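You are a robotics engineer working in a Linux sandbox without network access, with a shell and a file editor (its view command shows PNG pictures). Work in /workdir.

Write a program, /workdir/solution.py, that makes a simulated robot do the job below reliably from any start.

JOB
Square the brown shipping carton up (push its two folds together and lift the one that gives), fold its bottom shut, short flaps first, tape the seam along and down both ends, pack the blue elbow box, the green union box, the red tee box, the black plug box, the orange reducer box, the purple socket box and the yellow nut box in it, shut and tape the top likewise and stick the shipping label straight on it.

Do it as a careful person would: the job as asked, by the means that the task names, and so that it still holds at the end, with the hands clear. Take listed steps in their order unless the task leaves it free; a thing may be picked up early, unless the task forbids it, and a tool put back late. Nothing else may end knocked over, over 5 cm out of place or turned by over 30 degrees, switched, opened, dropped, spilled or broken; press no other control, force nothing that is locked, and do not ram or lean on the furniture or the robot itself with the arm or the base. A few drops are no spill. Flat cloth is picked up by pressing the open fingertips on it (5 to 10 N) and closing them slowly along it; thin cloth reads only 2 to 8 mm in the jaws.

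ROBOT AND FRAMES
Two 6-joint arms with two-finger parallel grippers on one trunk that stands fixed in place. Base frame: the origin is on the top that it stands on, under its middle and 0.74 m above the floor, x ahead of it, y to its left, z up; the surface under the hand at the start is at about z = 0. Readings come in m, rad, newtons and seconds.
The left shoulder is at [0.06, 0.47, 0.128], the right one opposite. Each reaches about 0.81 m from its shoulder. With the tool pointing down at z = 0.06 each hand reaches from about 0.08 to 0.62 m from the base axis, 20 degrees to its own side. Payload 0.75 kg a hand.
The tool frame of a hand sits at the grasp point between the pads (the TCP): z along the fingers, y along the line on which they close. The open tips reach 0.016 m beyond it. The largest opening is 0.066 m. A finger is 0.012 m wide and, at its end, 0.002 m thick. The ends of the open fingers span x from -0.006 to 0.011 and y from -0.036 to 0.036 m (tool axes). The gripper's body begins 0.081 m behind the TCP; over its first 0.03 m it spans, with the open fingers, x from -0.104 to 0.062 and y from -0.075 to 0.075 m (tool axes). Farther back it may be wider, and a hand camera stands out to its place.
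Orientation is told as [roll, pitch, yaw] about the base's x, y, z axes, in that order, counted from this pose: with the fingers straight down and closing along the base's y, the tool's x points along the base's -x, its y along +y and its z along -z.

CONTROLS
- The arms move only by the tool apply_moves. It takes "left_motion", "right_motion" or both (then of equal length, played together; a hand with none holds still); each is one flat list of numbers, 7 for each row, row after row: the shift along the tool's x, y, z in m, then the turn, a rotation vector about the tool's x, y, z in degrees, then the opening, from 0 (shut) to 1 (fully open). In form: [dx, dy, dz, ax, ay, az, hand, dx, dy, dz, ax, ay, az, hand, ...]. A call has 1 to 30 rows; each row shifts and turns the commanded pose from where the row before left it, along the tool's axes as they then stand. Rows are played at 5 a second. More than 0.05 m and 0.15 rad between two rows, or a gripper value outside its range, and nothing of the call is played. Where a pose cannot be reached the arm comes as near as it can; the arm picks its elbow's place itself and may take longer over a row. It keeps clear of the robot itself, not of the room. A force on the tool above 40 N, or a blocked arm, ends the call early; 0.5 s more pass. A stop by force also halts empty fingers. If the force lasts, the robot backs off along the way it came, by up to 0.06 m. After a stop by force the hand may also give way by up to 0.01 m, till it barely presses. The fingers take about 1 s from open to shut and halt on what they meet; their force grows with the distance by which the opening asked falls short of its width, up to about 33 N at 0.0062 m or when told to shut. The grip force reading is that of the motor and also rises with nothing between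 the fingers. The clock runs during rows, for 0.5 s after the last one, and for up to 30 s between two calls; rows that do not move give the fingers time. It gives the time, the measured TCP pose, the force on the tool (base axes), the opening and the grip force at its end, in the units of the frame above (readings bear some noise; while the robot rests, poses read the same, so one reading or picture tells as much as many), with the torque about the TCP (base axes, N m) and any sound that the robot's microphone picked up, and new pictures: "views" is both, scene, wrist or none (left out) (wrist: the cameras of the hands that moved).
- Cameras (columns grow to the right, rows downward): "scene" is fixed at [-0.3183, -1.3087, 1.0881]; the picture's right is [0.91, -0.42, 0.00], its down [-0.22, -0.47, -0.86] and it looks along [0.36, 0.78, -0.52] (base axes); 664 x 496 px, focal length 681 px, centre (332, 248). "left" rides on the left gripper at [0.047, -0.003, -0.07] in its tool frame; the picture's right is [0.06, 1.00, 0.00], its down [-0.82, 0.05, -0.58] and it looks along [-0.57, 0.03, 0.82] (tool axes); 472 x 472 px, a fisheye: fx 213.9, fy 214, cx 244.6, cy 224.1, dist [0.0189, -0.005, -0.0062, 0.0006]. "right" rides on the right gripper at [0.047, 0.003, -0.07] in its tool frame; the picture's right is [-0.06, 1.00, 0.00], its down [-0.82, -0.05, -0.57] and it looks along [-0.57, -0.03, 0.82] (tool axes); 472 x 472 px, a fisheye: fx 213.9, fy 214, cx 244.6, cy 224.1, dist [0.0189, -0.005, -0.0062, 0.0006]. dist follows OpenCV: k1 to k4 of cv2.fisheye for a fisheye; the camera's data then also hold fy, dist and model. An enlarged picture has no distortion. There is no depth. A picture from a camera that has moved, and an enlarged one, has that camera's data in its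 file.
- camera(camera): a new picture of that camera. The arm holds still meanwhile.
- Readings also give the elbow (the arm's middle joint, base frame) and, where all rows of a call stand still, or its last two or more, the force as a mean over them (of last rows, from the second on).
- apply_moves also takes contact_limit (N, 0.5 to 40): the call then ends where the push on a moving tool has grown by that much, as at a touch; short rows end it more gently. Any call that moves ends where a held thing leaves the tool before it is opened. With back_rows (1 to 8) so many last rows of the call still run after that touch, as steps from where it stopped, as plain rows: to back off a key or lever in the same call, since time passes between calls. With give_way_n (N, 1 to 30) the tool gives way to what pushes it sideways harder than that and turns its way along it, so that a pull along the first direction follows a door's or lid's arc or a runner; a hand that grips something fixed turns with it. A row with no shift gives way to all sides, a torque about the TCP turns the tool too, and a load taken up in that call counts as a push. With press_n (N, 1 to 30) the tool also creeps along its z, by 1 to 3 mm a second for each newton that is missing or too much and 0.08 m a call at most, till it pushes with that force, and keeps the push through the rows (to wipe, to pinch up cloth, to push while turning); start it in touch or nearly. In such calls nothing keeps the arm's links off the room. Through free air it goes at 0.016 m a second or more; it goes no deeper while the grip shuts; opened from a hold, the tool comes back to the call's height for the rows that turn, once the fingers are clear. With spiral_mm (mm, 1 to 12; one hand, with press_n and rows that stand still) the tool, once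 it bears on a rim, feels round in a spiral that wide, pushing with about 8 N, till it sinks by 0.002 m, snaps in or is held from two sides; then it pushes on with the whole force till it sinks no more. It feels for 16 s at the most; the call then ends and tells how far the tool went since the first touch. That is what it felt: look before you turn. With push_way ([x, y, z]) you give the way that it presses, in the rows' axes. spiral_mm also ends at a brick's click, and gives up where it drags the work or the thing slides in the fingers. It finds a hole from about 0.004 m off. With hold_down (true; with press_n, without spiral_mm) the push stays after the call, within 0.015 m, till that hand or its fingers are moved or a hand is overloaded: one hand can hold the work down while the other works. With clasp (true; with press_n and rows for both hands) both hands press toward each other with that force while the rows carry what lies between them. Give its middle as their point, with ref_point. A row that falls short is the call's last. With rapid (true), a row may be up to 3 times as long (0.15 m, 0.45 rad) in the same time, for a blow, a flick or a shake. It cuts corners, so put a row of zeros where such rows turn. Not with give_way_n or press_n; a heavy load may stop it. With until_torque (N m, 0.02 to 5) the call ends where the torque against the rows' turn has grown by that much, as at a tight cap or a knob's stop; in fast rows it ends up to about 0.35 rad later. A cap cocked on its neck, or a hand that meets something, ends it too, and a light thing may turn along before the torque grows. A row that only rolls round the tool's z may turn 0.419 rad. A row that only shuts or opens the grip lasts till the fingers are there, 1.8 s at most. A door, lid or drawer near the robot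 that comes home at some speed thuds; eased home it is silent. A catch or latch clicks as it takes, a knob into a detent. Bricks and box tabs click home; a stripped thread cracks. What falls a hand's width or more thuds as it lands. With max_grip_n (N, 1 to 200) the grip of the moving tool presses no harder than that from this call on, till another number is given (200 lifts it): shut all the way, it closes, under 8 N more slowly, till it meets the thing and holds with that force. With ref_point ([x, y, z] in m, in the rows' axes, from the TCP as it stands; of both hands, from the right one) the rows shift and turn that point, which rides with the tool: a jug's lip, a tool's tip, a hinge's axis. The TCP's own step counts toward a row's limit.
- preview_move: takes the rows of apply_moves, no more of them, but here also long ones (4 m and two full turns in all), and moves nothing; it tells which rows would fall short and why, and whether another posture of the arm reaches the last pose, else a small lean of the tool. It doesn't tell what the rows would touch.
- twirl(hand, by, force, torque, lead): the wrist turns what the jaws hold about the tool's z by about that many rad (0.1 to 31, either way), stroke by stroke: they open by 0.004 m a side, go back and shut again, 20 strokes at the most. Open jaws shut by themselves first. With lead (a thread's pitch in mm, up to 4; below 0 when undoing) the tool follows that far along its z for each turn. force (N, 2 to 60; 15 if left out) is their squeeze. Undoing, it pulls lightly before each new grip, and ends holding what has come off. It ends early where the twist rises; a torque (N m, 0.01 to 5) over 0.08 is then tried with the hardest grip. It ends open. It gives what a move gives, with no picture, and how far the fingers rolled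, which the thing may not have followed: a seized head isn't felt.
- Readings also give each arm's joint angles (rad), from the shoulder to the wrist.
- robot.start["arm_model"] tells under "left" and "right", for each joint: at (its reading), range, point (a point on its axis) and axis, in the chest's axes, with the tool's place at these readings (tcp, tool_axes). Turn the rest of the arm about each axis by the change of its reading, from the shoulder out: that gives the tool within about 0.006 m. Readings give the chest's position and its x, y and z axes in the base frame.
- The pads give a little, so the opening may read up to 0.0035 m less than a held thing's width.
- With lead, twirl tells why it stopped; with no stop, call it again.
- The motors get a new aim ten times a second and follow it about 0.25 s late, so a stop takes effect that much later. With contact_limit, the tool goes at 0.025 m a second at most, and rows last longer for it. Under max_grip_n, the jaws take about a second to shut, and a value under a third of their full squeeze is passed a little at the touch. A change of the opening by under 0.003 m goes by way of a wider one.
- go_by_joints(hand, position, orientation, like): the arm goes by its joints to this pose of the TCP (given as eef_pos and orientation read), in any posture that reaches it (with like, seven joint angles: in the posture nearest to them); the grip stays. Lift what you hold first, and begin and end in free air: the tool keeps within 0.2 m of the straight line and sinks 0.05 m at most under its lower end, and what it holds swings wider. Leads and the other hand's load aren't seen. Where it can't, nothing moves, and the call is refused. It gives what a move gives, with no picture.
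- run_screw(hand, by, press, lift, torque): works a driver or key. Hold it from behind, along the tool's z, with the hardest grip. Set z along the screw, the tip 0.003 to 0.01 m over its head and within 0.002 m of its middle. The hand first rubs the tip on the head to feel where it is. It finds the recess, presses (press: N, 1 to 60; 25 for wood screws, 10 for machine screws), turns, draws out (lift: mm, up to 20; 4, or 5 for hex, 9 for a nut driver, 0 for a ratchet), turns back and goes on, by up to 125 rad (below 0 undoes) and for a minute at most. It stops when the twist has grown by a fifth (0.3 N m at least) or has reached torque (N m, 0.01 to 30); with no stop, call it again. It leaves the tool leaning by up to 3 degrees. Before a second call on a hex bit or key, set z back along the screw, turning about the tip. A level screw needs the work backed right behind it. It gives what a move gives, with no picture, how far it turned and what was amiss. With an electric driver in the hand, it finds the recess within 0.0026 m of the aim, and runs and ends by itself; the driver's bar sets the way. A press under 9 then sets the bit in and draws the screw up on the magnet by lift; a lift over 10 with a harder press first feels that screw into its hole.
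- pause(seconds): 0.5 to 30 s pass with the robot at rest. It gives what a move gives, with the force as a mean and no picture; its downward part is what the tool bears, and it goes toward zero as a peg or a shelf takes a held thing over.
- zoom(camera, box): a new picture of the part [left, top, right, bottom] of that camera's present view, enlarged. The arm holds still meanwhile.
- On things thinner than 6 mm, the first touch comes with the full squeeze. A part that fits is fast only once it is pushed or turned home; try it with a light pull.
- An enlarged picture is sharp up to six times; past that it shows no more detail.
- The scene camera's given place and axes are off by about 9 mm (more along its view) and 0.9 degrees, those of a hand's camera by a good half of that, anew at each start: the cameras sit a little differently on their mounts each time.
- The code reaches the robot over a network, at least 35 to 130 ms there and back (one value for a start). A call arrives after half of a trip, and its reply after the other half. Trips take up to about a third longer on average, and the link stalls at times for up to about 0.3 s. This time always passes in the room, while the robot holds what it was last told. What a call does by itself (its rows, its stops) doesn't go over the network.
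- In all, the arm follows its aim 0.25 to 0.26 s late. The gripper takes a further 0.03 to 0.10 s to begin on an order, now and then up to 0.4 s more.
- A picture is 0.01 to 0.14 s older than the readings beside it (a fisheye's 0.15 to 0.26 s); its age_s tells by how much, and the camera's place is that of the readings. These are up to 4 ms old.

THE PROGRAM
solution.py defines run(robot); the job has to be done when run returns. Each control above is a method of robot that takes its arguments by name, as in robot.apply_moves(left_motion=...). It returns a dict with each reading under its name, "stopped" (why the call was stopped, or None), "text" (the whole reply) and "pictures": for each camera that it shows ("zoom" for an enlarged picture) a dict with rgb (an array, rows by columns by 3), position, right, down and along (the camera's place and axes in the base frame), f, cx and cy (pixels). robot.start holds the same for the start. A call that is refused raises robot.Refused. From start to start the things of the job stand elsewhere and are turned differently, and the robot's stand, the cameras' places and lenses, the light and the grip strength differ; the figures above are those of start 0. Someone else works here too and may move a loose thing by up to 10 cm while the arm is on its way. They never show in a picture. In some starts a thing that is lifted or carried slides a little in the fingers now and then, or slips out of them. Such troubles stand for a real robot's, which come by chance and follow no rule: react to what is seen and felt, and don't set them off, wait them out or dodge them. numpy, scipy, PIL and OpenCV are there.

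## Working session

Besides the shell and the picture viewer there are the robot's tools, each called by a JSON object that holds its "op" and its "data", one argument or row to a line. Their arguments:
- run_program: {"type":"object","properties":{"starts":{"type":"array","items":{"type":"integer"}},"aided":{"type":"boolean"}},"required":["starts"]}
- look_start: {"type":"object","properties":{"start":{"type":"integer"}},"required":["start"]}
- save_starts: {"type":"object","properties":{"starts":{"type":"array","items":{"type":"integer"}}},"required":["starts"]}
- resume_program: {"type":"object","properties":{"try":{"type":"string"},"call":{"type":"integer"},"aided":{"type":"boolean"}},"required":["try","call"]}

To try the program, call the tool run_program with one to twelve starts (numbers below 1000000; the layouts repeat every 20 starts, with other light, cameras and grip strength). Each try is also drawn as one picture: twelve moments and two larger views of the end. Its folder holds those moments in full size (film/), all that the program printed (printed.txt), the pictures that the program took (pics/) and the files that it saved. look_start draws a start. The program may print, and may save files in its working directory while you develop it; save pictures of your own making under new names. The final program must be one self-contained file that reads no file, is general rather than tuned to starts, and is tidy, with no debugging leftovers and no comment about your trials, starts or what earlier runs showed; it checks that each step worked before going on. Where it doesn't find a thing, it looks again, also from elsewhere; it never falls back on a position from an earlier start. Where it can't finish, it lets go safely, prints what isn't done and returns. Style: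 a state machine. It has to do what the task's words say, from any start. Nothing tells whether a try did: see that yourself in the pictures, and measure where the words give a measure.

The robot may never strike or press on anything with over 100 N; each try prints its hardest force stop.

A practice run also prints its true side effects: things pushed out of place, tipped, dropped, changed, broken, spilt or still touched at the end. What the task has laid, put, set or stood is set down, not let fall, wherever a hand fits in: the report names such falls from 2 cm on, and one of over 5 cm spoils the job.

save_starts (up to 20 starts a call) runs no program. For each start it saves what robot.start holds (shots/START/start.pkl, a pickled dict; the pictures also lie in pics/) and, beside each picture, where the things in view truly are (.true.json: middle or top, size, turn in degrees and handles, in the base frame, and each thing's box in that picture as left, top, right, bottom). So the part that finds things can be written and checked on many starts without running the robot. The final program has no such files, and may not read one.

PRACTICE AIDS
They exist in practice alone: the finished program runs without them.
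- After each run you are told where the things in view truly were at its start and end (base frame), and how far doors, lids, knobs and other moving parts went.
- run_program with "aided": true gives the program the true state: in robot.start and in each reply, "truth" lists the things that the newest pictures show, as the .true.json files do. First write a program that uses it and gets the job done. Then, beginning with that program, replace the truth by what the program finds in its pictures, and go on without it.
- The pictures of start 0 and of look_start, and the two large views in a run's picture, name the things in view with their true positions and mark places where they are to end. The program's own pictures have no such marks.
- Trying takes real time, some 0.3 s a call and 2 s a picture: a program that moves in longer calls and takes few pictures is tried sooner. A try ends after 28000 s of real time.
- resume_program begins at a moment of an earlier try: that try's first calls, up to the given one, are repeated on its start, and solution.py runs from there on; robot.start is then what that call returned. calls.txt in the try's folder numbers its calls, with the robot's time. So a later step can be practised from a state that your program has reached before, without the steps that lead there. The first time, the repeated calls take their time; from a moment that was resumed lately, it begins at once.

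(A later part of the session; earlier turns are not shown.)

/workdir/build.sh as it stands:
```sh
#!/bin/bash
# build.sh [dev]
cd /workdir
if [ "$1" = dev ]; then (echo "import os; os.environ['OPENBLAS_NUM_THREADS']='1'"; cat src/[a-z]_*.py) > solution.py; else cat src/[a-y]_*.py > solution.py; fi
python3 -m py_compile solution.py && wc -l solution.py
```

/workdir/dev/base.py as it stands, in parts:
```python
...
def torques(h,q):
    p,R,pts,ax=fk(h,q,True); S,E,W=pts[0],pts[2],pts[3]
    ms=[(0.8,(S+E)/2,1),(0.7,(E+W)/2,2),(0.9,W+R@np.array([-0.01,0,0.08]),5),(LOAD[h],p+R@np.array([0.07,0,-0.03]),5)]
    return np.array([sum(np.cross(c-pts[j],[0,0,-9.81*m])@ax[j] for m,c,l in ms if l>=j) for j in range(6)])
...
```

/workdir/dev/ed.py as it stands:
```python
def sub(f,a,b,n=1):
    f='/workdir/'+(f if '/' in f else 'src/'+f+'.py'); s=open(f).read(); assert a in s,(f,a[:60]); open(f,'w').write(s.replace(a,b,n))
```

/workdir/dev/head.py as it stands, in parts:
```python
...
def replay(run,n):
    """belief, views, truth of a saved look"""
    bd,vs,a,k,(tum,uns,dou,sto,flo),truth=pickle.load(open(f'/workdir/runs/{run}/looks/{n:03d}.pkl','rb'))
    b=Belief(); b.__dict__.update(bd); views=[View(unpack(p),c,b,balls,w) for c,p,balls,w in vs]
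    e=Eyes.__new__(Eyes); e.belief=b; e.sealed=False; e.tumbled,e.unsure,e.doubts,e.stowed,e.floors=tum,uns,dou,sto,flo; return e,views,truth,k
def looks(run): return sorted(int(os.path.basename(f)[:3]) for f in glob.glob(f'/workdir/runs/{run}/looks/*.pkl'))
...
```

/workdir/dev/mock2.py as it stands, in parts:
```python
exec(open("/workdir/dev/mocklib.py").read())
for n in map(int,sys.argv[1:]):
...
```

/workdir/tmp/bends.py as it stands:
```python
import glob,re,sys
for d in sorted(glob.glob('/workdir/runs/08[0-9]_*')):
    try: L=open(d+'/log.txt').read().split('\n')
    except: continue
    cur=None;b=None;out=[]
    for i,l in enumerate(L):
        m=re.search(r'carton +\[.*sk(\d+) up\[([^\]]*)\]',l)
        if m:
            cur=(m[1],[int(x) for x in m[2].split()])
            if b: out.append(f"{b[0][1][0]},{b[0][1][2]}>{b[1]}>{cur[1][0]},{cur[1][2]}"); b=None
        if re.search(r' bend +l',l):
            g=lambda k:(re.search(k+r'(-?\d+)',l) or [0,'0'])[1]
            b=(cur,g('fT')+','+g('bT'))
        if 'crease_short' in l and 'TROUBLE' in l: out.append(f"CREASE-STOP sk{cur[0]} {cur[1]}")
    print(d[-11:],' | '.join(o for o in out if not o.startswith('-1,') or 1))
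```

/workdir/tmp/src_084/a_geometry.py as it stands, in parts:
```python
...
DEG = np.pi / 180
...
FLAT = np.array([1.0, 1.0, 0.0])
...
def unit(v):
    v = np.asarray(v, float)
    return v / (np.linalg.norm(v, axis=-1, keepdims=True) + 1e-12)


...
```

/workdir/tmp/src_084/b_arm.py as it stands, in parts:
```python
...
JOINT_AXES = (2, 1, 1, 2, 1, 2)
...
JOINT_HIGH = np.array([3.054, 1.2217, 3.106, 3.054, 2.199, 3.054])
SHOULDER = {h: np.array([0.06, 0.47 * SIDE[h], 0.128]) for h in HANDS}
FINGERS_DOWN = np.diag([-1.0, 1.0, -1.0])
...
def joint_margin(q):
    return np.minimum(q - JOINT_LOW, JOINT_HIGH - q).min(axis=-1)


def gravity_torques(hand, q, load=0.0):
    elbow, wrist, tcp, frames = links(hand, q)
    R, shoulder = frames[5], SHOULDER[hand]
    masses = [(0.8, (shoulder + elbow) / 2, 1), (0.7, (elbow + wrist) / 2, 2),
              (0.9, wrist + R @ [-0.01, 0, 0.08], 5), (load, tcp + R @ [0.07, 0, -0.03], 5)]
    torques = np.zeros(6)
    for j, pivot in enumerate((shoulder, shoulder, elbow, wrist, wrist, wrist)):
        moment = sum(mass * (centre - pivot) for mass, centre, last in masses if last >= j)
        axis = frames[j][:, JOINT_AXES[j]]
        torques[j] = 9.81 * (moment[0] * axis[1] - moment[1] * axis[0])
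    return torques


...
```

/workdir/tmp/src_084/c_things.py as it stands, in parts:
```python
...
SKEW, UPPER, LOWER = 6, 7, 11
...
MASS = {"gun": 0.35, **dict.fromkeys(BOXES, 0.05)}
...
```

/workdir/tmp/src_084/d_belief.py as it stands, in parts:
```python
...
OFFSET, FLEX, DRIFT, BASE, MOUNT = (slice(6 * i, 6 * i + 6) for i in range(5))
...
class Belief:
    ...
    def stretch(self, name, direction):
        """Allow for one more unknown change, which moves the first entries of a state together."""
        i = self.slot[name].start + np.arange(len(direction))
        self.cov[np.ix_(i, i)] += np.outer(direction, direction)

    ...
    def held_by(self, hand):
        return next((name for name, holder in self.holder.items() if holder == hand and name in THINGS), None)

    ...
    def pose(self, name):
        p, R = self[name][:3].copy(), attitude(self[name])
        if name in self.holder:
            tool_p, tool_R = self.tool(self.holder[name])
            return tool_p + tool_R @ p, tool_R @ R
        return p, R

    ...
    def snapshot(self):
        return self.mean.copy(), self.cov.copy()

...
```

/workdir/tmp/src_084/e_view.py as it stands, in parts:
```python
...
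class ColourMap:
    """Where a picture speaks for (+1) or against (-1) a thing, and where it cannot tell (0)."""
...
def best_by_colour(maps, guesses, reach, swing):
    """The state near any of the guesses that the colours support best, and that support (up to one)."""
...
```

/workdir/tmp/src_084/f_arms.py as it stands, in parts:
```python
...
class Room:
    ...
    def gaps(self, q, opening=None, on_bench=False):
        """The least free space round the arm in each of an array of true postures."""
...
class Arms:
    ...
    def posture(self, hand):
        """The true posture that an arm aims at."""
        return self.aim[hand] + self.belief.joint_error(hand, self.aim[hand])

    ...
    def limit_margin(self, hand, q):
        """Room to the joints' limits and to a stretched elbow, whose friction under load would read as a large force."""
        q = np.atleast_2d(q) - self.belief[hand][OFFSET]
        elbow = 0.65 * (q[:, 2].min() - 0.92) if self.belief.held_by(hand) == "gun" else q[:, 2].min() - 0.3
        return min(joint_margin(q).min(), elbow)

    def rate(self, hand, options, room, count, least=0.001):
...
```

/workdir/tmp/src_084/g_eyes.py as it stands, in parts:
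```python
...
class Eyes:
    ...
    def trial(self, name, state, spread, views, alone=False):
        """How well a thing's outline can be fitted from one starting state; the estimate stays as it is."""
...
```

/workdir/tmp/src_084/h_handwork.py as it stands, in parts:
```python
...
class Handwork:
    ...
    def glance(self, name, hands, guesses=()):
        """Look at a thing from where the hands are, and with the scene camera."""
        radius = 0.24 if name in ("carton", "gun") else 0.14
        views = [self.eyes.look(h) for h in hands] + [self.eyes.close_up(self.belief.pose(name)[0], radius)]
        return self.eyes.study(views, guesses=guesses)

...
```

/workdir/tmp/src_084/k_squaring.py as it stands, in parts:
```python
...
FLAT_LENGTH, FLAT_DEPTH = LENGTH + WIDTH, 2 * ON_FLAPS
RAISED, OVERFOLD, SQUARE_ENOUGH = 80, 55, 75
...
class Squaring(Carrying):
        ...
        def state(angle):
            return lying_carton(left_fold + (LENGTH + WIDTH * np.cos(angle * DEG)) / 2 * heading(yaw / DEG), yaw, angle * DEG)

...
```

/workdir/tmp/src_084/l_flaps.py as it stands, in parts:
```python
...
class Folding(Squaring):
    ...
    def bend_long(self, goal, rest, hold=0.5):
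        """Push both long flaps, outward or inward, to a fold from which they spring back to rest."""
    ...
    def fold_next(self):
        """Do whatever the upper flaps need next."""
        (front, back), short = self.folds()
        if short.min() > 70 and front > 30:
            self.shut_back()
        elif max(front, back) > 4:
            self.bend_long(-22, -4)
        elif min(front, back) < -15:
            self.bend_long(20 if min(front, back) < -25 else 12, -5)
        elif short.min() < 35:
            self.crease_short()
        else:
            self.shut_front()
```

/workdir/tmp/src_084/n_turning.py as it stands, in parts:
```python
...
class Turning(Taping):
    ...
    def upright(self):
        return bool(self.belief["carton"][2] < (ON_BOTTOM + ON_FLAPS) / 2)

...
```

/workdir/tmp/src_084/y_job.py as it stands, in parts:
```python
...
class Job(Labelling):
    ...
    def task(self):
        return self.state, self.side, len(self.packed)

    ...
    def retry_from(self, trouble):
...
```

```bash
cd /workdir && grep -n "load" src/d_belief.py src/c_things.py src/z_dev.py | head -20; grep -n "MASS" src/*.py; sed -n 1,200p src/d_belief.py | sed -n 1,170p | grep -n "def \|class " ; python3 tmp/bends.py 2>&1 | tail -60
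```

```text
src/d_belief.py:27:        self.load = {h: 0.0 for h in HANDS}
src/d_belief.py:83:        self.holder[name], self.load[hand] = hand, MASS.get(name, 0.0)
src/d_belief.py:87:        self.load[self.holder.pop(name)] = 0.0
src/d_belief.py:108:        return e[OFFSET] + e[FLEX] * gravity_torques(hand, q, self.load[hand]) + e[DRIFT]
src/d_belief.py:132:        own[:, FLEX] = joints * gravity_torques(hand, self.read[hand], self.load[hand])
src/d_belief.py:157:        before, kept = self.snapshot(), (dict(self.holder), dict(self.load), set(self.absent))
src/d_belief.py:162:            self.holder, self.load, self.absent = kept
src/z_dev.py:25:                        if h + '_motion' in a: print(s.n, int(h == 'right'), D.job.belief.load[h], *read_joints(r, h), *D.job.arms.way[h].round(2), *r[h + '_contact_force'], *r[h + '_ft_torque'], file=ft)
src/z_dev.py:170:    D.cfg = json.load(open('/workdir/tmp/cfg.json')); D.log = open('log.txt', 'w'); D.spy = spy = Spy(robot)
src/z_dev.py:187:        spy.n, spy.t, j, a, e, b, whole = pickle.load(open('/workdir/tmp/resume_%d.pkl' % D.start, 'rb')); spy.start = a['reply']
src/c_things.py:171:MASS = {"gun": 0.35, **dict.fromkeys(BOXES, 0.05)}
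src/d_belief.py:83:        self.holder[name], self.load[hand] = hand, MASS.get(name, 0.0)
11:def twists(axes, points):
16:def free_twists(R, p):
21:class Belief:
24:    def __init__(self):
40:    def __getitem__(self, name):
43:    def __contains__(self, name):
46:    def things(self):
49:    def set(self, name, values, spread, first=0):
60:    def loosen(self, name, spread, first=0):
64:    def stretch(self, name, direction):
69:    def tie(self, name, eye, twists):
79:    def take_up(self, name, hand, spread):
85:    def let_go(self, name, spread):
89:    def held_by(self, hand):
92:    def spread(self, name):
95:    def note_posture(self, hand, q):
105:    def joint_error(self, hand, q):
110:    def base(self, hand):
116:    def true_joints(self, hand):
119:    def tool(self, hand):
125:    def tool_twists(self, hand):
136:    def parts(self, name, state=None):
144:    def pose(self, name):
151:    def solids(self, names):
155:    def supposing(self):
164:    def snapshot(self):
167:    def restore(self, snapshot):
/080_start0 
/080_start1 48,-1>0,0>-6,-4 | 0,1>-81,-79>-48,-48
/080_start2 CREASE-STOP sk83 [1, -1, 0, 0] | 0,2>-80,-84>-51,-48
/080_start3 1,1>-78,-83>-49,-49
/080_start4 
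/080_start5 1,0>-81,-84>-49,-50 | -50,-50>17,13>-4,1
/080_start6 
/080_start7 
/080_start8 -2,-1>0,0>-8,-9 | 0,2>-81,-83>-49,-50 | -49,-51>19,18>0,3
/080_start9 
083_start10 0,2>-83,-85>-51,-51
083_start11 0,2>-82,-81>-48,-50
083_start12 0,1>-83,-82>-50,-51
083_start13 
083_start14 0,2>-85,-83>-49,-52 | -50,-53>17,15>-2,0
083_start15 0,1>-81,-82>-48,-50
083_start16 CREASE-STOP sk79 [1, 1, 0, 1] | CREASE-STOP sk83 [-1, 36, -4, 33] | 0,1>-85,-83>-49,-51 | -50,-50>18,18>2,1
083_start17 0,1>-83,-84>-51,-51 | -50,-49>18,16>0,1
083_start18 CREASE-STOP sk83 [1, -1, 0, 1] | 0,1>-82,-84>-50,-50
083_start19 1,1>-78,-83>-48,-48 | -48,-48>18,16>0,2
084_start20 0,1>-83,-83>-50,-51 | -50,-50>17,16>-1,0
084_start21 
084_start22 0,1>-81,-83>-50,-49 | -50,-51>17,16>0,1
084_start23 0,0>-81,-82>-50,-50 | -49,-50>-84,-84>-50,-51 | -49,-49>16,14>-2,-1
084_start30 0,1>-81,-83>-50,-49 | -49,-50>16,16>0,-1
084_start31 0,2>-81,-79>-48,-50 | -48,-50>16,18>1,0
084_start32 1,1>-82,-79>-47,-50 | -47,-50>15,19>3,-1 | CREASE-STOP sk93 [4, -1, -1, 2] | 4,-1>-27,-28>-7,-12
084_start33 1,1>-76,-84>-49,-48 | -50,-48>20,15>-3,4 | -2,5>-24,-28>-12,-5
084_start34 0,0>-81,-82>-50,-49 | -50,-49>17,16>-1,0
084_start35 0,2>-80,-83>-49,-49 | -49,-49>19,16>0,2 | CREASE-STOP sk93 [0, -1, 3, 1] | CREASE-STOP sk93 [1, 0, 4, 2] | CREASE-STOP sk93 [1, 1, 4, 1] | 1,4>-28,-26>-11,-6
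084_start38 0,1>-84,-82>-48,-52 | -49,-50>16,17>1,-1
084_start39 -2,2>-62,-91>-44,-51 | -55,-47>18,14>-4,4 | -4,4>-20,-32>-15,-4
085_start38 
086_start38 
087_start38 
```

```bash
cd /workdir && cat > tmp/p154.py <<'EOF'
import sys; sys.path.insert(0,'/workdir/dev')
from ed import sub
sub('b_arm','''    torques = np.zeros(6)
    for j, pivot in enumerate((shoulder, shoulder, elbow, wrist, wrist, wrist)):
        moment = sum(mass * (centre - pivot) for mass, centre, last in masses if last >= j)
        axis = frames[j][:, JOINT_AXES[j]]
        torques[j] = 9.81 * (moment[0] * axis[1] - moment[1] * axis[0])
    return torques
''','''    torques = np.zeros(np.shape(q))
    for j, pivot in enumerate((shoulder, shoulder, elbow, wrist, wrist, wrist)):
        moment = sum(mass * (centre - pivot) for mass, centre, last in masses if last >= j)
        axis = frames[j][..., JOINT_AXES[j]]
        torques[..., j] = 9.81 * (moment[..., 0] * axis[..., 1] - moment[..., 1] * axis[..., 0])
    return torques
''')
sub('b_arm','''SHOULDER = {h:''','''SHOULDER_TORQUE = 10.75
SHOULDER = {h:''')
sub('f_arms','''        """Room to the joints' limits and to a stretched elbow, whose friction under load would read as a large force."""
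        q = np.atleast_2d(q) - self.belief[hand][OFFSET]
        elbow = 0.65 * (q[:, 2].min() - 0.92) if self.belief.held_by(hand) == "gun" else q[:, 2].min() - 0.3
        return min(joint_margin(q).min(), elbow)
''','''        """Room to the joints' limits, to a stretched elbow and, with the gun, to what the shoulder can lift."""
        q = np.atleast_2d(q) - self.belief[hand][OFFSET]
        margins = [joint_margin(q).min(), q[:, 2].min() - 0.3]
        if self.belief.held_by(hand) == "gun":
            margins.append(0.25 * (SHOULDER_TORQUE - gravity_torques(hand, q, MASS["gun"])[:, 1].max()))
        return min(margins)
''')
sub('l_flaps','''        elif max(front, back) > 4:
            self.bend_long(-22, -4)
        elif min(front, back) < -15:
            self.bend_long(20 if min(front, back) < -25 else 12, -5)
''','''        elif max(front, back) > (2 if self.upright() or self.failures[self.task()] else 4):
            self.bend_long(-20, -6)
        elif min(front, back) < -15:
            self.bend_long(13, -5)
''')
EOF
python3 tmp/p154.py && cat > tmp/t1.py <<'EOF'
exec(open('/workdir/dev/head.py').read())
q=np.array([[0.3,0.5,1.0,0.1,1.0,0.0],[0.3,0.8,0.9,0.1,1.0,0.0]])
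print(gravity_torques('right',q,0.35), gravity_torques('right',q[0],0.35))
EOF
python3 tmp/t1.py; cat dev/mock2.py | head -80
```

```text
[[ 0.     9.868  5.346 -0.116  0.647 -0.015]
 [ 0.    11.002  5.084 -0.116  0.411 -0.015]] [ 0.     9.868  5.346 -0.116  0.647 -0.015]
exec(open("/workdir/dev/mocklib.py").read())
for n in map(int,sys.argv[1:]):
    os.makedirs(f'/workdir/tmp/mock/s{os.environ.get("MSEED",0)}/start{n}',exist_ok=True); os.chdir(f'/workdir/tmp/mock/s{os.environ.get("MSEED",0)}/start{n}'); t=time.process_time()
    r=Mock(n); print('--',n,end=' '); run(r); print('t%.0f cpu%.0f pics%d calls%d'%(r.t,time.process_time()-t,D.spy.pics,D.spy.n),dict(D.job.failures),flush=True)
```

```bash
cd /workdir && cat > tmp/t2.py <<'EOF'
exec(open('/workdir/dev/head.py').read())
import re
def tilted(state, tilt):
    s=state.copy(); s[5]=-tilt*DEG; s[2]+=FLAT_LENGTH/2*np.sin(tilt*DEG); return s
runs=sorted(glob.glob('/workdir/runs/08[034]_start*'))
for r in runs:
    run=os.path.basename(r)
    for n in looks(run):
        if n>260: break
        e,views,truth,k=replay(run,n)
        g=k.get('guesses')
        if g is None or len(g)!=3 or abs(g[1][SKEW]/DEG-9)>0.1: continue
        b=e.belief; snap=b.snapshot()
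        spread = np.maximum(b.spread("carton"), np.r_[0.008, 0.008, 0, 4 * DEG, np.zeros(11)])
        out=[]
        for nm,st in [('18',b['carton'].copy()),('2',g[0]),('9',g[1]),('28',g[2]),('t3',tilted(g[0],3)),('t6',tilted(g[0],6))]:
            t=e.trial('carton',st,spread,views); out.append('%s:%d%s sk%.0f p%.0f'%(nm,t.score,'+' if t.good else '-',t.state[SKEW]/DEG,t.state[5]/DEG))
        print(run,n,' | '.join(out),flush=True)
EOF
timeout 550 python3 tmp/t2.py
```

```text
080_start1 133 18:73+ sk15 p-1 | 2:82+ sk14 p-1 | 9:107+ sk7 p-1 | 28:76+ sk15 p-0 | t3:137+ sk3 p-5 | t6:122+ sk2 p-6
080_start1 139 18:86+ sk14 p-1 | 2:88+ sk14 p-1 | 9:124+ sk7 p-1 | 28:84+ sk14 p-0 | t3:139+ sk3 p-5 | t6:130+ sk1 p-6
080_start1 145 18:173+ sk19 p-0 | 2:3- sk-6 p0 | 9:157+ sk19 p-0 | 28:168+ sk18 p-0 | t3:135+ sk16 p-2 | t6:114+ sk6 p-6
080_start2 137 18:197+ sk18 p-0 | 2:202+ sk18 p-0 | 9:201+ sk18 p-0 | 28:200+ sk18 p-0 | t3:194+ sk15 p-2 | t6:131+ sk10 p-5
080_start3 103 18:206+ sk20 p-0 | 2:209+ sk20 p-0 | 9:206+ sk20 p-0 | 28:208+ sk20 p-0 | t3:184+ sk17 p-2 | t6:137+ sk14 p-5
080_start4 129 18:123+ sk6 p-0 | 2:155+ sk2 p-0 | 9:151+ sk2 p-0 | 28:119+ sk4 p-0 | t3:136+ sk-1 p-3 | t6:135+ sk-4 p-6
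080_start4 137 18:167+ sk21 p-0 | 2:26- sk7 p-0 | 9:134+ sk21 p-0 | 28:164+ sk21 p-0 | t3:102+ sk18 p-2 | t6:95+ sk13 p-5
080_start5 116 18:190+ sk21 p0 | 2:188+ sk21 p0 | 9:192+ sk21 p0 | 28:191+ sk21 p0 | t3:166+ sk19 p-2 | t6:103+ sk13 p-5
080_start7 133 18:206+ sk23 p-0 | 2:-15- sk8 p0 | 9:202+ sk23 p-0 | 28:204+ sk23 p-0 | t3:178+ sk21 p-2 | t6:100+ sk16 p-5
080_start8 151 18:162+ sk24 p0 | 2:20- sk-9 p0 | 9:90+ sk23 p0 | 28:163+ sk24 p0 | t3:19- sk-13 p-3 | t6:47- sk5 p-6
083_start10 119 18:187+ sk23 p-0 | 2:-16- sk8 p0 | 9:175+ sk23 p-0 | 28:188+ sk23 p-0 | t3:152+ sk21 p-2 | t6:105+ sk17 p-5
083_start11 99 18:161+ sk19 p-0 | 2:162+ sk19 p-0 | 9:163+ sk18 p-0 | 28:160+ sk19 p-0 | t3:154+ sk16 p-2 | t6:118+ sk9 p-6
083_start12 154 18:188+ sk17 p-0 | 2:192+ sk17 p-0 | 9:192+ sk17 p-0 | 28:190+ sk17 p-0 | t3:189+ sk14 p-2 | t6:155+ sk9 p-5
083_start13 117 18:66+ sk15 p-0 | 2:127+ sk8 p-2 | 9:125+ sk8 p-2 | 28:70+ sk15 p-0 | t3:177+ sk5 p-4 | t6:160+ sk2 p-6
083_start13 124 18:199+ sk20 p-0 | 2:197+ sk20 p0 | 9:187+ sk20 p-0 | 28:194+ sk20 p-0 | t3:125+ sk17 p-2 | t6:118+ sk12 p-5
083_start14 193 18:198+ sk15 p-1 | 2:199+ sk15 p-1 | 9:200+ sk15 p-1 | 28:198+ sk15 p-1 | t3:208+ sk13 p-2 | t6:195+ sk11 p-4
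083_start15 77 18:183+ sk17 p-0 | 2:95+ sk18 p-0 | 9:183+ sk17 p-0 | 28:183+ sk17 p-0 | t3:154+ sk14 p-2 | t6:136+ sk11 p-5
083_start16 128 18:130+ sk18 p-0 | 2:113+ sk18 p-0 | 9:138+ sk18 p-0 | 28:128+ sk18 p-0 | t3:122+ sk13 p-3 | t6:128+ sk8 p-5
083_start17 101 18:103+ sk15 p-1 | 2:111+ sk11 p-2 | 9:133+ sk8 p-1 | 28:107+ sk15 p-1 | t3:172+ sk4 p-5 | t6:168+ sk2 p-6
083_start17 107 18:113+ sk14 p-1 | 2:140+ sk9 p-2 | 9:144+ sk7 p-1 | 28:98+ sk14 p-1 | t3:177+ sk4 p-4 | t6:188+ sk2 p-6
083_start17 113 18:193+ sk19 p0 | 2:190+ sk19 p0 | 9:191+ sk19 p0 | 28:187+ sk19 p0 | t3:185+ sk16 p-2 | t6:116+ sk10 p-5
083_start18 130 18:204+ sk16 p-1 | 2:213+ sk16 p-1 | 9:207+ sk16 p-1 | 28:205+ sk16 p-1 | t3:205+ sk13 p-3 | t6:200+ sk11 p-4
083_start19 101 18:188+ sk19 p0 | 2:132+ sk19 p-0 | 9:190+ sk19 p0 | 28:184+ sk19 p0 | t3:178+ sk16 p-2 | t6:108+ sk11 p-6
084_start20 158 18:169+ sk23 p0 | 2:-38- sk-7 p0 | 9:172+ sk23 p0 | 28:178+ sk23 p-0 | t3:158+ sk21 p-2 | t6:21- sk9 p-6
084_start21 127 18:140+ sk14 p-0 | 2:151+ sk11 p-1 | 9:149+ sk7 p-1 | 28:157+ sk15 p0 | t3:167+ sk4 p-4 | t6:185+ sk1 p-6
084_start22 147 18:173+ sk19 p-0 | 2:176+ sk19 p-0 | 9:174+ sk19 p-0 | 28:173+ sk19 p-0 | t3:157+ sk16 p-2 | t6:108+ sk10 p-5
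084_start23 158 18:166+ sk20 p0 | 2:131+ sk19 p-0 | 9:175+ sk20 p0 | 28:166+ sk20 p0 | t3:145+ sk17 p-2 | t6:91+ sk10 p-5
084_start30 116 18:207+ sk23 p-0 | 2:206+ sk23 p-0 | 9:206+ sk23 p-0 | 28:205+ sk23 p-0 | t3:192+ sk21 p-2 | t6:119+ sk17 p-5
084_start31 119 18:170+ sk19 p-0 | 2:167+ sk19 p0 | 9:159+ sk19 p-0 | 28:165+ sk19 p-0 | t3:144+ sk17 p-2 | t6:74+ sk2 p-6
084_start32 114 18:190+ sk20 p0 | 2:-14- sk-2 p-0 | 9:193+ sk20 p0 | 28:192+ sk20 p0 | t3:166+ sk17 p-2 | t6:111+ sk11 p-5
084_start33 116 18:213+ sk19 p-0 | 2:210+ sk19 p-0 | 9:210+ sk19 p-0 | 28:215+ sk19 p-0 | t3:183+ sk17 p-2 | t6:151+ sk13 p-5
084_start34 159 18:85+ sk15 p-0 | 2:86+ sk12 p-1 | 9:154+ sk7 p-2 | 28:83+ sk16 p-0 | t3:187+ sk4 p-5 | t6:164+ sk2 p-6
084_start34 165 18:79+ sk15 p-0 | 2:97+ sk11 p-1 | 9:143+ sk8 p-2 | 28:86+ sk16 p-0 | t3:179+ sk4 p-5 | t6:168+ sk3 p-6
084_start34 171 18:186+ sk21 p1 | 2:186+ sk21 p1 | 9:165+ sk21 p0 | 28:183+ sk21 p0 | t3:175+ sk18 p-2 | t6:75+ sk11 p-6
084_start35 70 18:144+ sk18 p-0 | 2:65+ sk18 p0 | 9:143+ sk17 p-0 | 28:146+ sk18 p-0 | t3:131+ sk13 p-3 | t6:115+ sk9 p-5
084_start38 159 18:202+ sk18 p-0 | 2:206+ sk18 p0 | 9:205+ sk18 p0 | 28:201+ sk18 p-0 | t3:192+ sk16 p-2 | t6:131+ sk11 p-5
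084_start39 101 18:178+ sk20 p0 | 2:178+ sk19 p0 | 9:143+ sk19 p-0 | 28:175+ sk19 p0 | t3:145+ sk17 p-2 | t6:114+ sk9 p-5
```

```bash
cd /workdir && cat > tmp/p155.py <<'EOF'
import sys; sys.path.insert(0,'/workdir/dev')
from ed import sub
sub('k_squaring','''        belief.stretch("carton", (state(skew + doubt) - state(skew - doubt)) / 2)
        return state
''','''        belief.stretch("carton", (state(skew + doubt) - state(skew - doubt)) / 2)
        self.eyes.doubts = [state(angle) for angle in (2, 25, 50, RAISED)]
        return state
''')
sub('k_squaring','''            self.glance("carton", ["right"], guesses=[lying(2), lying(9), lying(28)])
            if self.belief["carton"][SKEW] > 7 * DEG:
''','''            self.glance("carton", ["right"], guesses=[lying(9), tipped(lying(2), 3), tipped(lying(2), 6)])
            if self.belief["carton"][SKEW] > STILL_FLAT * DEG:
''')
sub('k_squaring','''        if belief["carton"][SKEW] < 7 * DEG:
            script = self.pop''','''        if belief["carton"][SKEW] < STILL_FLAT * DEG:
            script = self.pop''')
sub('y_job','self.belief["carton"][SKEW] < 7 * DEG','self.belief["carton"][SKEW] < STILL_FLAT * DEG')
sub('k_squaring','RAISED, OVERFOLD, SQUARE_ENOUGH = 80, 55, 75','STILL_FLAT, RAISED, OVERFOLD, SQUARE_ENOUGH = 8, 80, 55, 75')
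sub('k_squaring','''def standing_carton(''','''def tipped(flat, angle):
    """The state of the flat carton with its right fold lifted, but not opened."""
    state = flat.copy()
    state[[2, 5]] += FLAT_LENGTH / 2 * np.sin(angle * DEG), -angle * DEG
    return state


def standing_carton(''')
sub('g_eyes','''        if not max(trials, key=lambda t: t.score).good:
            maps = [ColourMap(view, "carton") for view in views]
            moved = [best_by_colour(maps, [state], 0.09, 25 * DEG)[0] for state in starts]
            trials += [self.trial("carton", state, spread, views) for state in moved]
''','''        for turned in (0, 40, -40) if "carton" in self.unsure else (0,):
            if not max(trials, key=lambda t: t.score).good:
                maps, spin = [ColourMap(view, "carton") for view in views], turned * DEG * np.eye(len(spread))[3]
                moved = [best_by_colour(maps, [state + spin], 0.09, 25 * DEG)[0] for state in starts]
                trials += [self.trial("carton", state, spread, views) for state in moved]
''')
sub('y_job','''    ROUNDS = collections.defaultdict(lambda: 8, fold=16, recover=60)''','''    ROUNDS = collections.defaultdict(lambda: 8, fold=24, recover=60)''')
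sub('y_job','''        self.resumed = self.retry_from(trouble) if self.failures[self.task()] < self.TRIES else "give_up"
''','''        tries = self.TRIES * (2 if self.state == "fold" else 1)
        self.resumed = self.retry_from(trouble) if self.failures[self.task()] < tries else "give_up"
''')
sub('y_job','''.gaps(self.arms.posture(h))[0] < 0.02:''','''.gaps(self.arms.posture(h))[0] < 0.03:''')
sub('h_handwork','''        ways = (Z, back + 0.7 * Z) if self.belief.held_by(hand) else (back + 0.7 * Z, Z, back)
''','''        ways = [Z, back + 0.7 * Z] if self.belief.held_by(hand) else [back + 0.7 * Z, Z, back]
        if self.belief.held_by(hand) == "gun" and self.arms.limit_margin(hand, self.arms.posture(hand)) < 0.06:
            ways.insert(0, Z + unit(SHOULDER[hand] - pose.p) * FLAT)
''')
EOF
python3 tmp/p155.py && ./build.sh dev && (MSEED=0 timeout 560 python3 dev/mock2.py 0 1 2 3 4 5 6 7 8 9 > tmp/mA.txt 2>&1 & MSEED=0 timeout 560 python3 dev/mock2.py 10 11 12 13 14 15 16 17 18 19 > tmp/mB.txt 2>&1; wait; cat tmp/mA.txt tmp/mB.txt | cut -c1-250)
```

```text
3633 solution.py
-- 0 The carton is packed, sealed and labelled.
t911 cpu28 pics194 calls358 {}
-- 1 tape: the right arm has no way to do this
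The carton is packed, sealed and labelled.
t989 cpu55 pics208 calls384 {('tape', 'top', 7): 1}
-- 2 The carton is packed, sealed and labelled.
t926 cpu87 pics194 calls359 {}
-- 3 The carton is packed, sealed and labelled.
t901 cpu41 pics177 calls340 {}
-- 4 The carton is packed, sealed and labelled.
t849 cpu45 pics166 calls324 {}
-- 5 The carton is packed, sealed and labelled.
t896 cpu21 pics184 calls344 {}
-- 6 The carton is packed, sealed and labelled.
t893 cpu17 pics190 calls348 {}
-- 7 The carton is packed, sealed and labelled.
t860 cpu16 pics178 calls337 {}
-- 8 The carton is packed, sealed and labelled.
t905 cpu69 pics184 calls346 {}
-- 9 The carton is packed, sealed and labelled.
t904 cpu20 pics190 calls353 {}
-- 10 The carton is packed, sealed and labelled.
t882 cpu19 pics179 calls337 {}
-- 11 The carton is packed, sealed and labelled.
t870 cpu17 pics173 calls332 {}
-- 12 The carton is packed, sealed and labelled.
t872 cpu43 pics177 calls337 {}
-- 13 The carton is packed, sealed and labelled.
t868 cpu17 pics174 calls328 {}
-- 14 The carton is packed, sealed and labelled.
t930 cpu26 pics193 calls365 {}
-- 15 The carton is packed, sealed and labelled.
t876 cpu45 pics183 calls342 {}
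-- 16 The carton is packed, sealed and labelled.
t923 cpu64 pics195 calls362 {}
-- 17 The carton is packed, sealed and labelled.
t892 cpu44 pics177 calls340 {}
-- 18 The carton is packed, sealed and labelled.
t872 cpu27 pics184 calls346 {}
-- 19 The carton is packed, sealed and labelled.
t898 cpu91 pics189 calls351 {}
```

```bash
cd /workdir && cat src/z_dev.py | sed -n 1,197p | cut -c1-260
```

```text
# ================================================================ development hooks (not in the final program)
import json, os, pickle, re, time, traceback, copyreg
from scipy.optimize import least_squares
np.set_printoptions(precision=3, suppress=True, linewidth=250)
PRE = 'brown shipping carton'


class Spy:
    def __init__(s, robot):
        s.r = robot; s.start = robot.start; s.Refused = robot.Refused; s.truth = {}; s.base = 0; s.t = robot.start.get('time_s', 0); s.n = 0; s.note(robot.start); s.pics = 0
    def note(s, r):
        for t in r.get('truth') or []: s.truth[t['name']] = dict(t, n=s.n)
        s.t = r.get('time_s', s.t)
    def __getattr__(s, k):
        f = getattr(s.r, k)
        def g(**a):
            s.n += 1
            try: r = f(**a)
            except s.Refused as e: say('REFUSED', k, str(e)[:200]); raise
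            if k == 'apply_moves' and D.job and type(s.r).__name__ != 'Mock':
                with open('ft.txt', 'a') as ft:
                    for h in HANDS:
                        if h + '_motion' in a: print(s.n, int(h == 'right'), D.job.belief.load[h], *read_joints(r, h), *D.job.arms.way[h].round(2), *r[h + '_contact_force'], *r[h + '_ft_torque'], file=ft)
            s.note(r); s.pics += k in ('camera', 'zoom')
            extra = [l for l in (r.get('text') or '').split('\n') if l and not l.startswith(('left', 'right', 'chest', 'time', 'stops so far', 'hardest press'))] if k not in ('camera', 'zoom') else []
            if r.get('stopped') or extra: say('   ', k, 'STOP' if r.get('stopped') else '', r.get('stopped') or '', ' / '.join(extra)[:260])
            return r
        return g


class D:
    spy = job = log = None; cfg = {}; looks = 0; start = 0


def say(*a):
    if D.log is None: return
    print('#%d t%.0f' % (D.spy.n, D.spy.t), *a, file=D.log, flush=True)


def mm(v): return (np.asarray(v) * 1000).round().astype(int)


def true_name(n):
    if n in BOXES: return next((k for k in D.spy.truth if k.startswith(n) and k.endswith('box')), None)
    return {'gun': 'red tape gun', 'feeder': 'label feeder', 'label': 'shipping label'}.get(n)


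def carton_truth(since):
    T = {n: t for n, t in D.spy.truth.items() if n.startswith(PRE) and t['n'] >= since}; a = None; fl = []
    for n, t in sorted(T.items()):
        if n.endswith('wall'): a = 180 - t['now'] if 'back' in n else t['now']
        if n.endswith('flap') and abs(t['now']) > 1.5: fl.append('%s%s%d' % (n[22], n.split()[4][0].upper(), round(t['now'])))
    c = T.get(PRE); w = {n.split()[3]: np.array(t['centre']) for n, t in T.items() if n.endswith('wall')}
    if c: w['front'] = np.array(c['centre'])
    mid = (w['front'] + w['back']) / 2 if 'front' in w and 'back' in w else (w['left'] + w['right']) / 2 if 'left' in w and 'right' in w else None
    return 'TRUE %s yaw%s tilt%s a%s %s' % (None if mid is None else mm(mid), c and c['yaw'], c and c['tilt'], a and round(a), ' '.join(fl))


def carton_text(b):
    c = b['carton']; return 'carton %s %s sk%.0f up%s' % (mm(c[:3]), (c[3:6] / DEG).round().astype(int), c[6] / DEG, (c[7:11] / DEG).round().astype(int))


def draw(view, match, path):
    im = np.clip(view.rgb * 205, 0, 255).astype('u1'); k = 0
    for o in getattr(match, 'outlines', []):
        n = len(o.point)
        if o.view is view:
            for u, a, c in zip(view.pixels(o.point), match.matched[k:k + n], match.counted[k:k + n]):
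                cv2.circle(im, tuple((u * 16).astype(int)), 17, (0, 255, 0) if a else (255, 0, 0) if c else (255, 0, 255), -1, cv2.LINE_AA, 4)
        k += n
    cv2.putText(im, os.path.basename(path)[:-4], (4, 16), 0, 0.55, (255, 255, 0), 2)
    cv2.imwrite(path, im[..., ::-1], [cv2.IMWRITE_JPEG_QUALITY, 88])


def wrap_method(cls, name, after=None, before=None):
    f = getattr(cls, name)
    def g(self, *a, **k):
        ctx = before(self, *a, **k) if before else None
        r = f(self, *a, **k)
        if after: after(self, r, ctx, *a, **k)
        return r
    setattr(cls, name, g)


def before_study(e, views, *a, **k):
    D.looks += 1
    if D.cfg.get('save', 1):
        os.makedirs('looks', exist_ok=True)
        pickle.dump((e.belief.__dict__, [(v.camera, v.packed, v.balls, v.white) for v in views], a, k, (e.tumbled, e.unsure, e.doubts, e.stowed, e.floors), D.spy.truth), open('looks/%03d.pkl' % D.spy.n, 'wb'))
    return time.process_time()


def after_study(e, m, t0, views, *a, **k):
    b = e.belief; since = D.spy.n - len(views) + 1; out = []
    for n in b.things():
        s, g = m.tally(n)
        if s >= 8 or g >= 8:
            t = D.spy.truth.get(true_name(n)); err = ''
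            if t and t['n'] >= since and n != 'feeder':
                d = b.pose(n)[0] - t['centre']
                if norm(d) > 0.012 or n in b.holder: err = str(mm(d)).replace(' ', ',').replace(',,', ',').replace(',,', ',')
            if err or g < 0.7 * s or n == 'carton': out.append('%s %d/%d%s' % (n[:3] if n in THINGS else n[0] + 'f', g, s, err))
    say('look', ''.join(v.camera[0] for v in views), '%.1fs' % (time.process_time() - t0), ' '.join(out), 'UNSURE %s' % sorted(e.unsure) if e.unsure else '')
    if m.tally('carton')[0] > 40 and D.job.state not in ('survey', 'pack') and len(views) > 1: say('     ', carton_text(b), '|', carton_truth(since))
    if D.cfg.get('save', 1):
        for v in views: draw(v, m, 'looks/%03d_%s.jpg' % (D.spy.n, v.camera[0]))


def after_view(e, v, ctx, camera, picture):
    v.packed = dict(picture, rgb=cv2.imencode('.png', picture['rgb'], [cv2.IMWRITE_PNG_COMPRESSION, 1])[1])


def roller_text():
    t = D.spy.truth.get('red tape gun'); b = D.job.belief
    if D.job.state != 'tape' or not t or t['n'] < D.spy.n or 'gun' not in b.holder: return ''
    Gexp = b.pose('gun')[1]; h = np.array(t['handles'][0]) - t['centre']
    def res(w):
        G = rot(w) @ Gexp
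        return [*((G @ [-0.093, -0.017, 0] - h) / 0.0005), (np.degrees(np.arccos(G[2, 2])) - t['tilt']) / 0.3, (np.abs(G[2]) @ t['size'] - (t['foot_top_z'][1] - t['foot_top_z'][0])) / 0.0005, *(w / 0.3), w @ Gexp[:, 0] / 0.02]
    G = rot(least_squares(res, np.zeros(3)).x) @ Gexp; P = t['centre'] + G @ ROLLER
    w = {n.split()[3]: np.array(x['centre']) for n, x in D.spy.truth.items() if n.endswith('wall') and x['n'] >= D.spy.n}; c = D.spy.truth.get(PRE)
    if c and c['n'] >= D.spy.n: w['front'] = np.array(c['centre'])
    mid = (w['front'] + w['back']) / 2 if 'front' in w and 'back' in w else (w['left'] + w['right']) / 2 if 'left' in w and 'right' in w else b['carton'][:3]
    R = turn(2, b['carton'][3]); return 'roller%s rot%s' % (mm((P - mid) @ R - 0.0527 * Z), (rotvec(R.T @ G @ GUN_UPRIGHT.T) / DEG).round().astype(int))


def after_follow(a, r, ctx, *args, **k):
    hs = [h for h in HANDS if h in k]
    say('  ', getattr(D, 'stage', ''), roller_text(), ' '.join('%s%s w%.0f' % (h[0], mm(a.held_back(h)), a.width(h) * 1000) for h in hs), carton_truth(D.spy.n) if D.cfg.get('truth') else '')


def script_run(self, *names, _run=Script.run, **k):
    for n in names:
        D.stage = n; _run(self, n, **k); D.stage = ''
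        if n in D.cfg.get('snap', ()): snap(n)


def snap(tag, camera='scene', at=None, radius=0.22):
    e = D.job.eyes; v = e.close_up(D.job.belief.pose('carton')[0] + 0.03 * Z if at is None else at, radius, camera); os.makedirs('looks', exist_ok=True)
    draw(v, None, 'looks/%03d_%s.jpg' % (D.spy.n, tag.replace(' ', '_'))); say('      snap', tag, carton_truth(D.spy.n))


def job_step(self, _step=Job.step):
    say('=====', self.state, 'cpu %.0f pics %d real %.0f' % (time.process_time(), D.spy.pics, time.time() - D.t0))
    if self.state in D.cfg.get('stop', ()): self.state = 'done'; return
    _step(self)
    checkpoint(self)


def checkpoint(job):
    own = lambda o: {k: v for k, v in o.__dict__.items() if k not in ('robot', 'belief', 'arms', 'eyes', 'whole', 'keep_out')}
    whole = {c: (v.packed, v.white) for c, v in job.eyes.whole.items()}
    pickle.dump((D.spy.n, D.spy.t, own(job), own(job.arms), own(job.eyes), job.belief.__dict__, whole), open('ck_%03d_%s.pkl' % (D.spy.n, job.state), 'wb'))


def migrate(job):
    b = job.belief
    if len(b['label']) == 6: del b.slot['label']; b.set('label', np.zeros(9), np.zeros(9)); b.absent.add('label')
    job.open_steps = [s + ' straight and flat' * (s == 'stick the label on') for s in job.open_steps]
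    if job.eyes.sealed: b['carton'][7:11] = 89.5 * DEG; job.eyes.doubts = []


def unpack(p): return dict(p, rgb=cv2.imdecode(p['rgb'], 1))


def run(robot):
    m = re.search(r'start(\d+)', os.getcwd()); D.start = int(m.group(1)) if m else getattr(robot, 'number', 0); D.t0 = time.time()
    D.cfg = json.load(open('/workdir/tmp/cfg.json')); D.log = open('log.txt', 'w'); D.spy = spy = Spy(robot)
    if not hasattr(D, 'wrapped'):
        D.wrapped = 1
        if type(robot).__name__ != 'Mock': wrap_method(Eyes, 'study', after_study, before_study); wrap_method(Eyes, 'view', after_view)
        wrap_method(Eyes, 'seek', lambda e, r, c, n, v: r and say('   found', n, mm(e.belief[n][:3]), (e.belief[n][3:6] / DEG).round()))
        wrap_method(Arms, 'follow', after_follow)
        wrap_method(Labelling, 'label_faults', lambda j, r, *a: say('   label', np.round(r, 4), j.belief['label'], D.spy.truth.get('shipping label')))
        wrap_method(Taping, 'tape_cover', lambda j, r, *a: say('   cover', np.round(r, 2)))
        wrap_method(Handwork, 'go', before=lambda j, ch: say('  go', ' '.join('%s %.2f %s q%s' % (h[0], c.score, str([np.round(x, 2).tolist() if isinstance(x, (float, np.ndarray)) else x for x in c.option[2]]) if len(c.option) > 2 else '', c.start.round(1)) fo
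        wrap_method(Job, 'after', before=lambda j, t: say('TROUBLE', ' < '.join('%s:%d' % (f.name, f.lineno) for f in traceback.extract_tb(__import__('sys').exc_info()[2])[::-1] if f.name not in ('g', 'step')), '::', __import__('sys').exc_info()[1]))
        wrap_method(Surveying, 'find_side_wall', lambda j, *a: say('   wall', j.arms.walls))
        wrap_method(Turning, 'choose_place', lambda j, r, c, jobs, up, *a: say('   place', jobs, r, [float(round(j.ease(x, r, up), 2)) for x in jobs], '%.1fs' % (time.process_time() - c)), lambda *a: time.process_time())
        wrap_method(Squaring, 'flat_place', lambda j, r, c: say('   flat place', place_of(j.belief['carton']), r))
        Script.run = script_run; Job.step = job_step
        exec(open('/workdir/dev/extra.py').read(), globals())
    resumed = robot.start.get('time_s', 1) > 0
    if resumed:
        spy.n, spy.t, j, a, e, b, whole = pickle.load(open('/workdir/tmp/resume_%d.pkl' % D.start, 'rb')); spy.start = a['reply']
    D.job = job = Job(spy)
    if resumed:
        job.__dict__.update(j); job.arms.__dict__.update(a); job.eyes.__dict__.update(e); job.belief.__dict__.update(b); migrate(job); job.failures.clear(); job.rounds = collections.Counter(); job.eyes.__dict__.setdefault('sealed', False); job.eyes.stowed = jo
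        for c, (p, w) in whole.items():
            v = job.eyes.whole[c] = View(unpack(p), c, job.belief, np.zeros((0, 4)), w); v.packed = p
            if c != 'scene': v.in_tool = CAMERA_AXES[c]
        job.state = D.cfg.get('state', job.state)
    try: job.run()
    except Exception as x: say('CRASH', repr(x)[:200], ' < '.join('%s:%s:%d' % (os.path.basename(f.filename)[:3], f.name, f.lineno) for f in traceback.extract_tb(x.__traceback__)[::-1])); print('CRASH', repr(x)[:200])
    say('END cpu %.0f pics %d real %.0f' % (time.process_time(), spy.pics, time.time() - D.t0), dict(job.failures))
```

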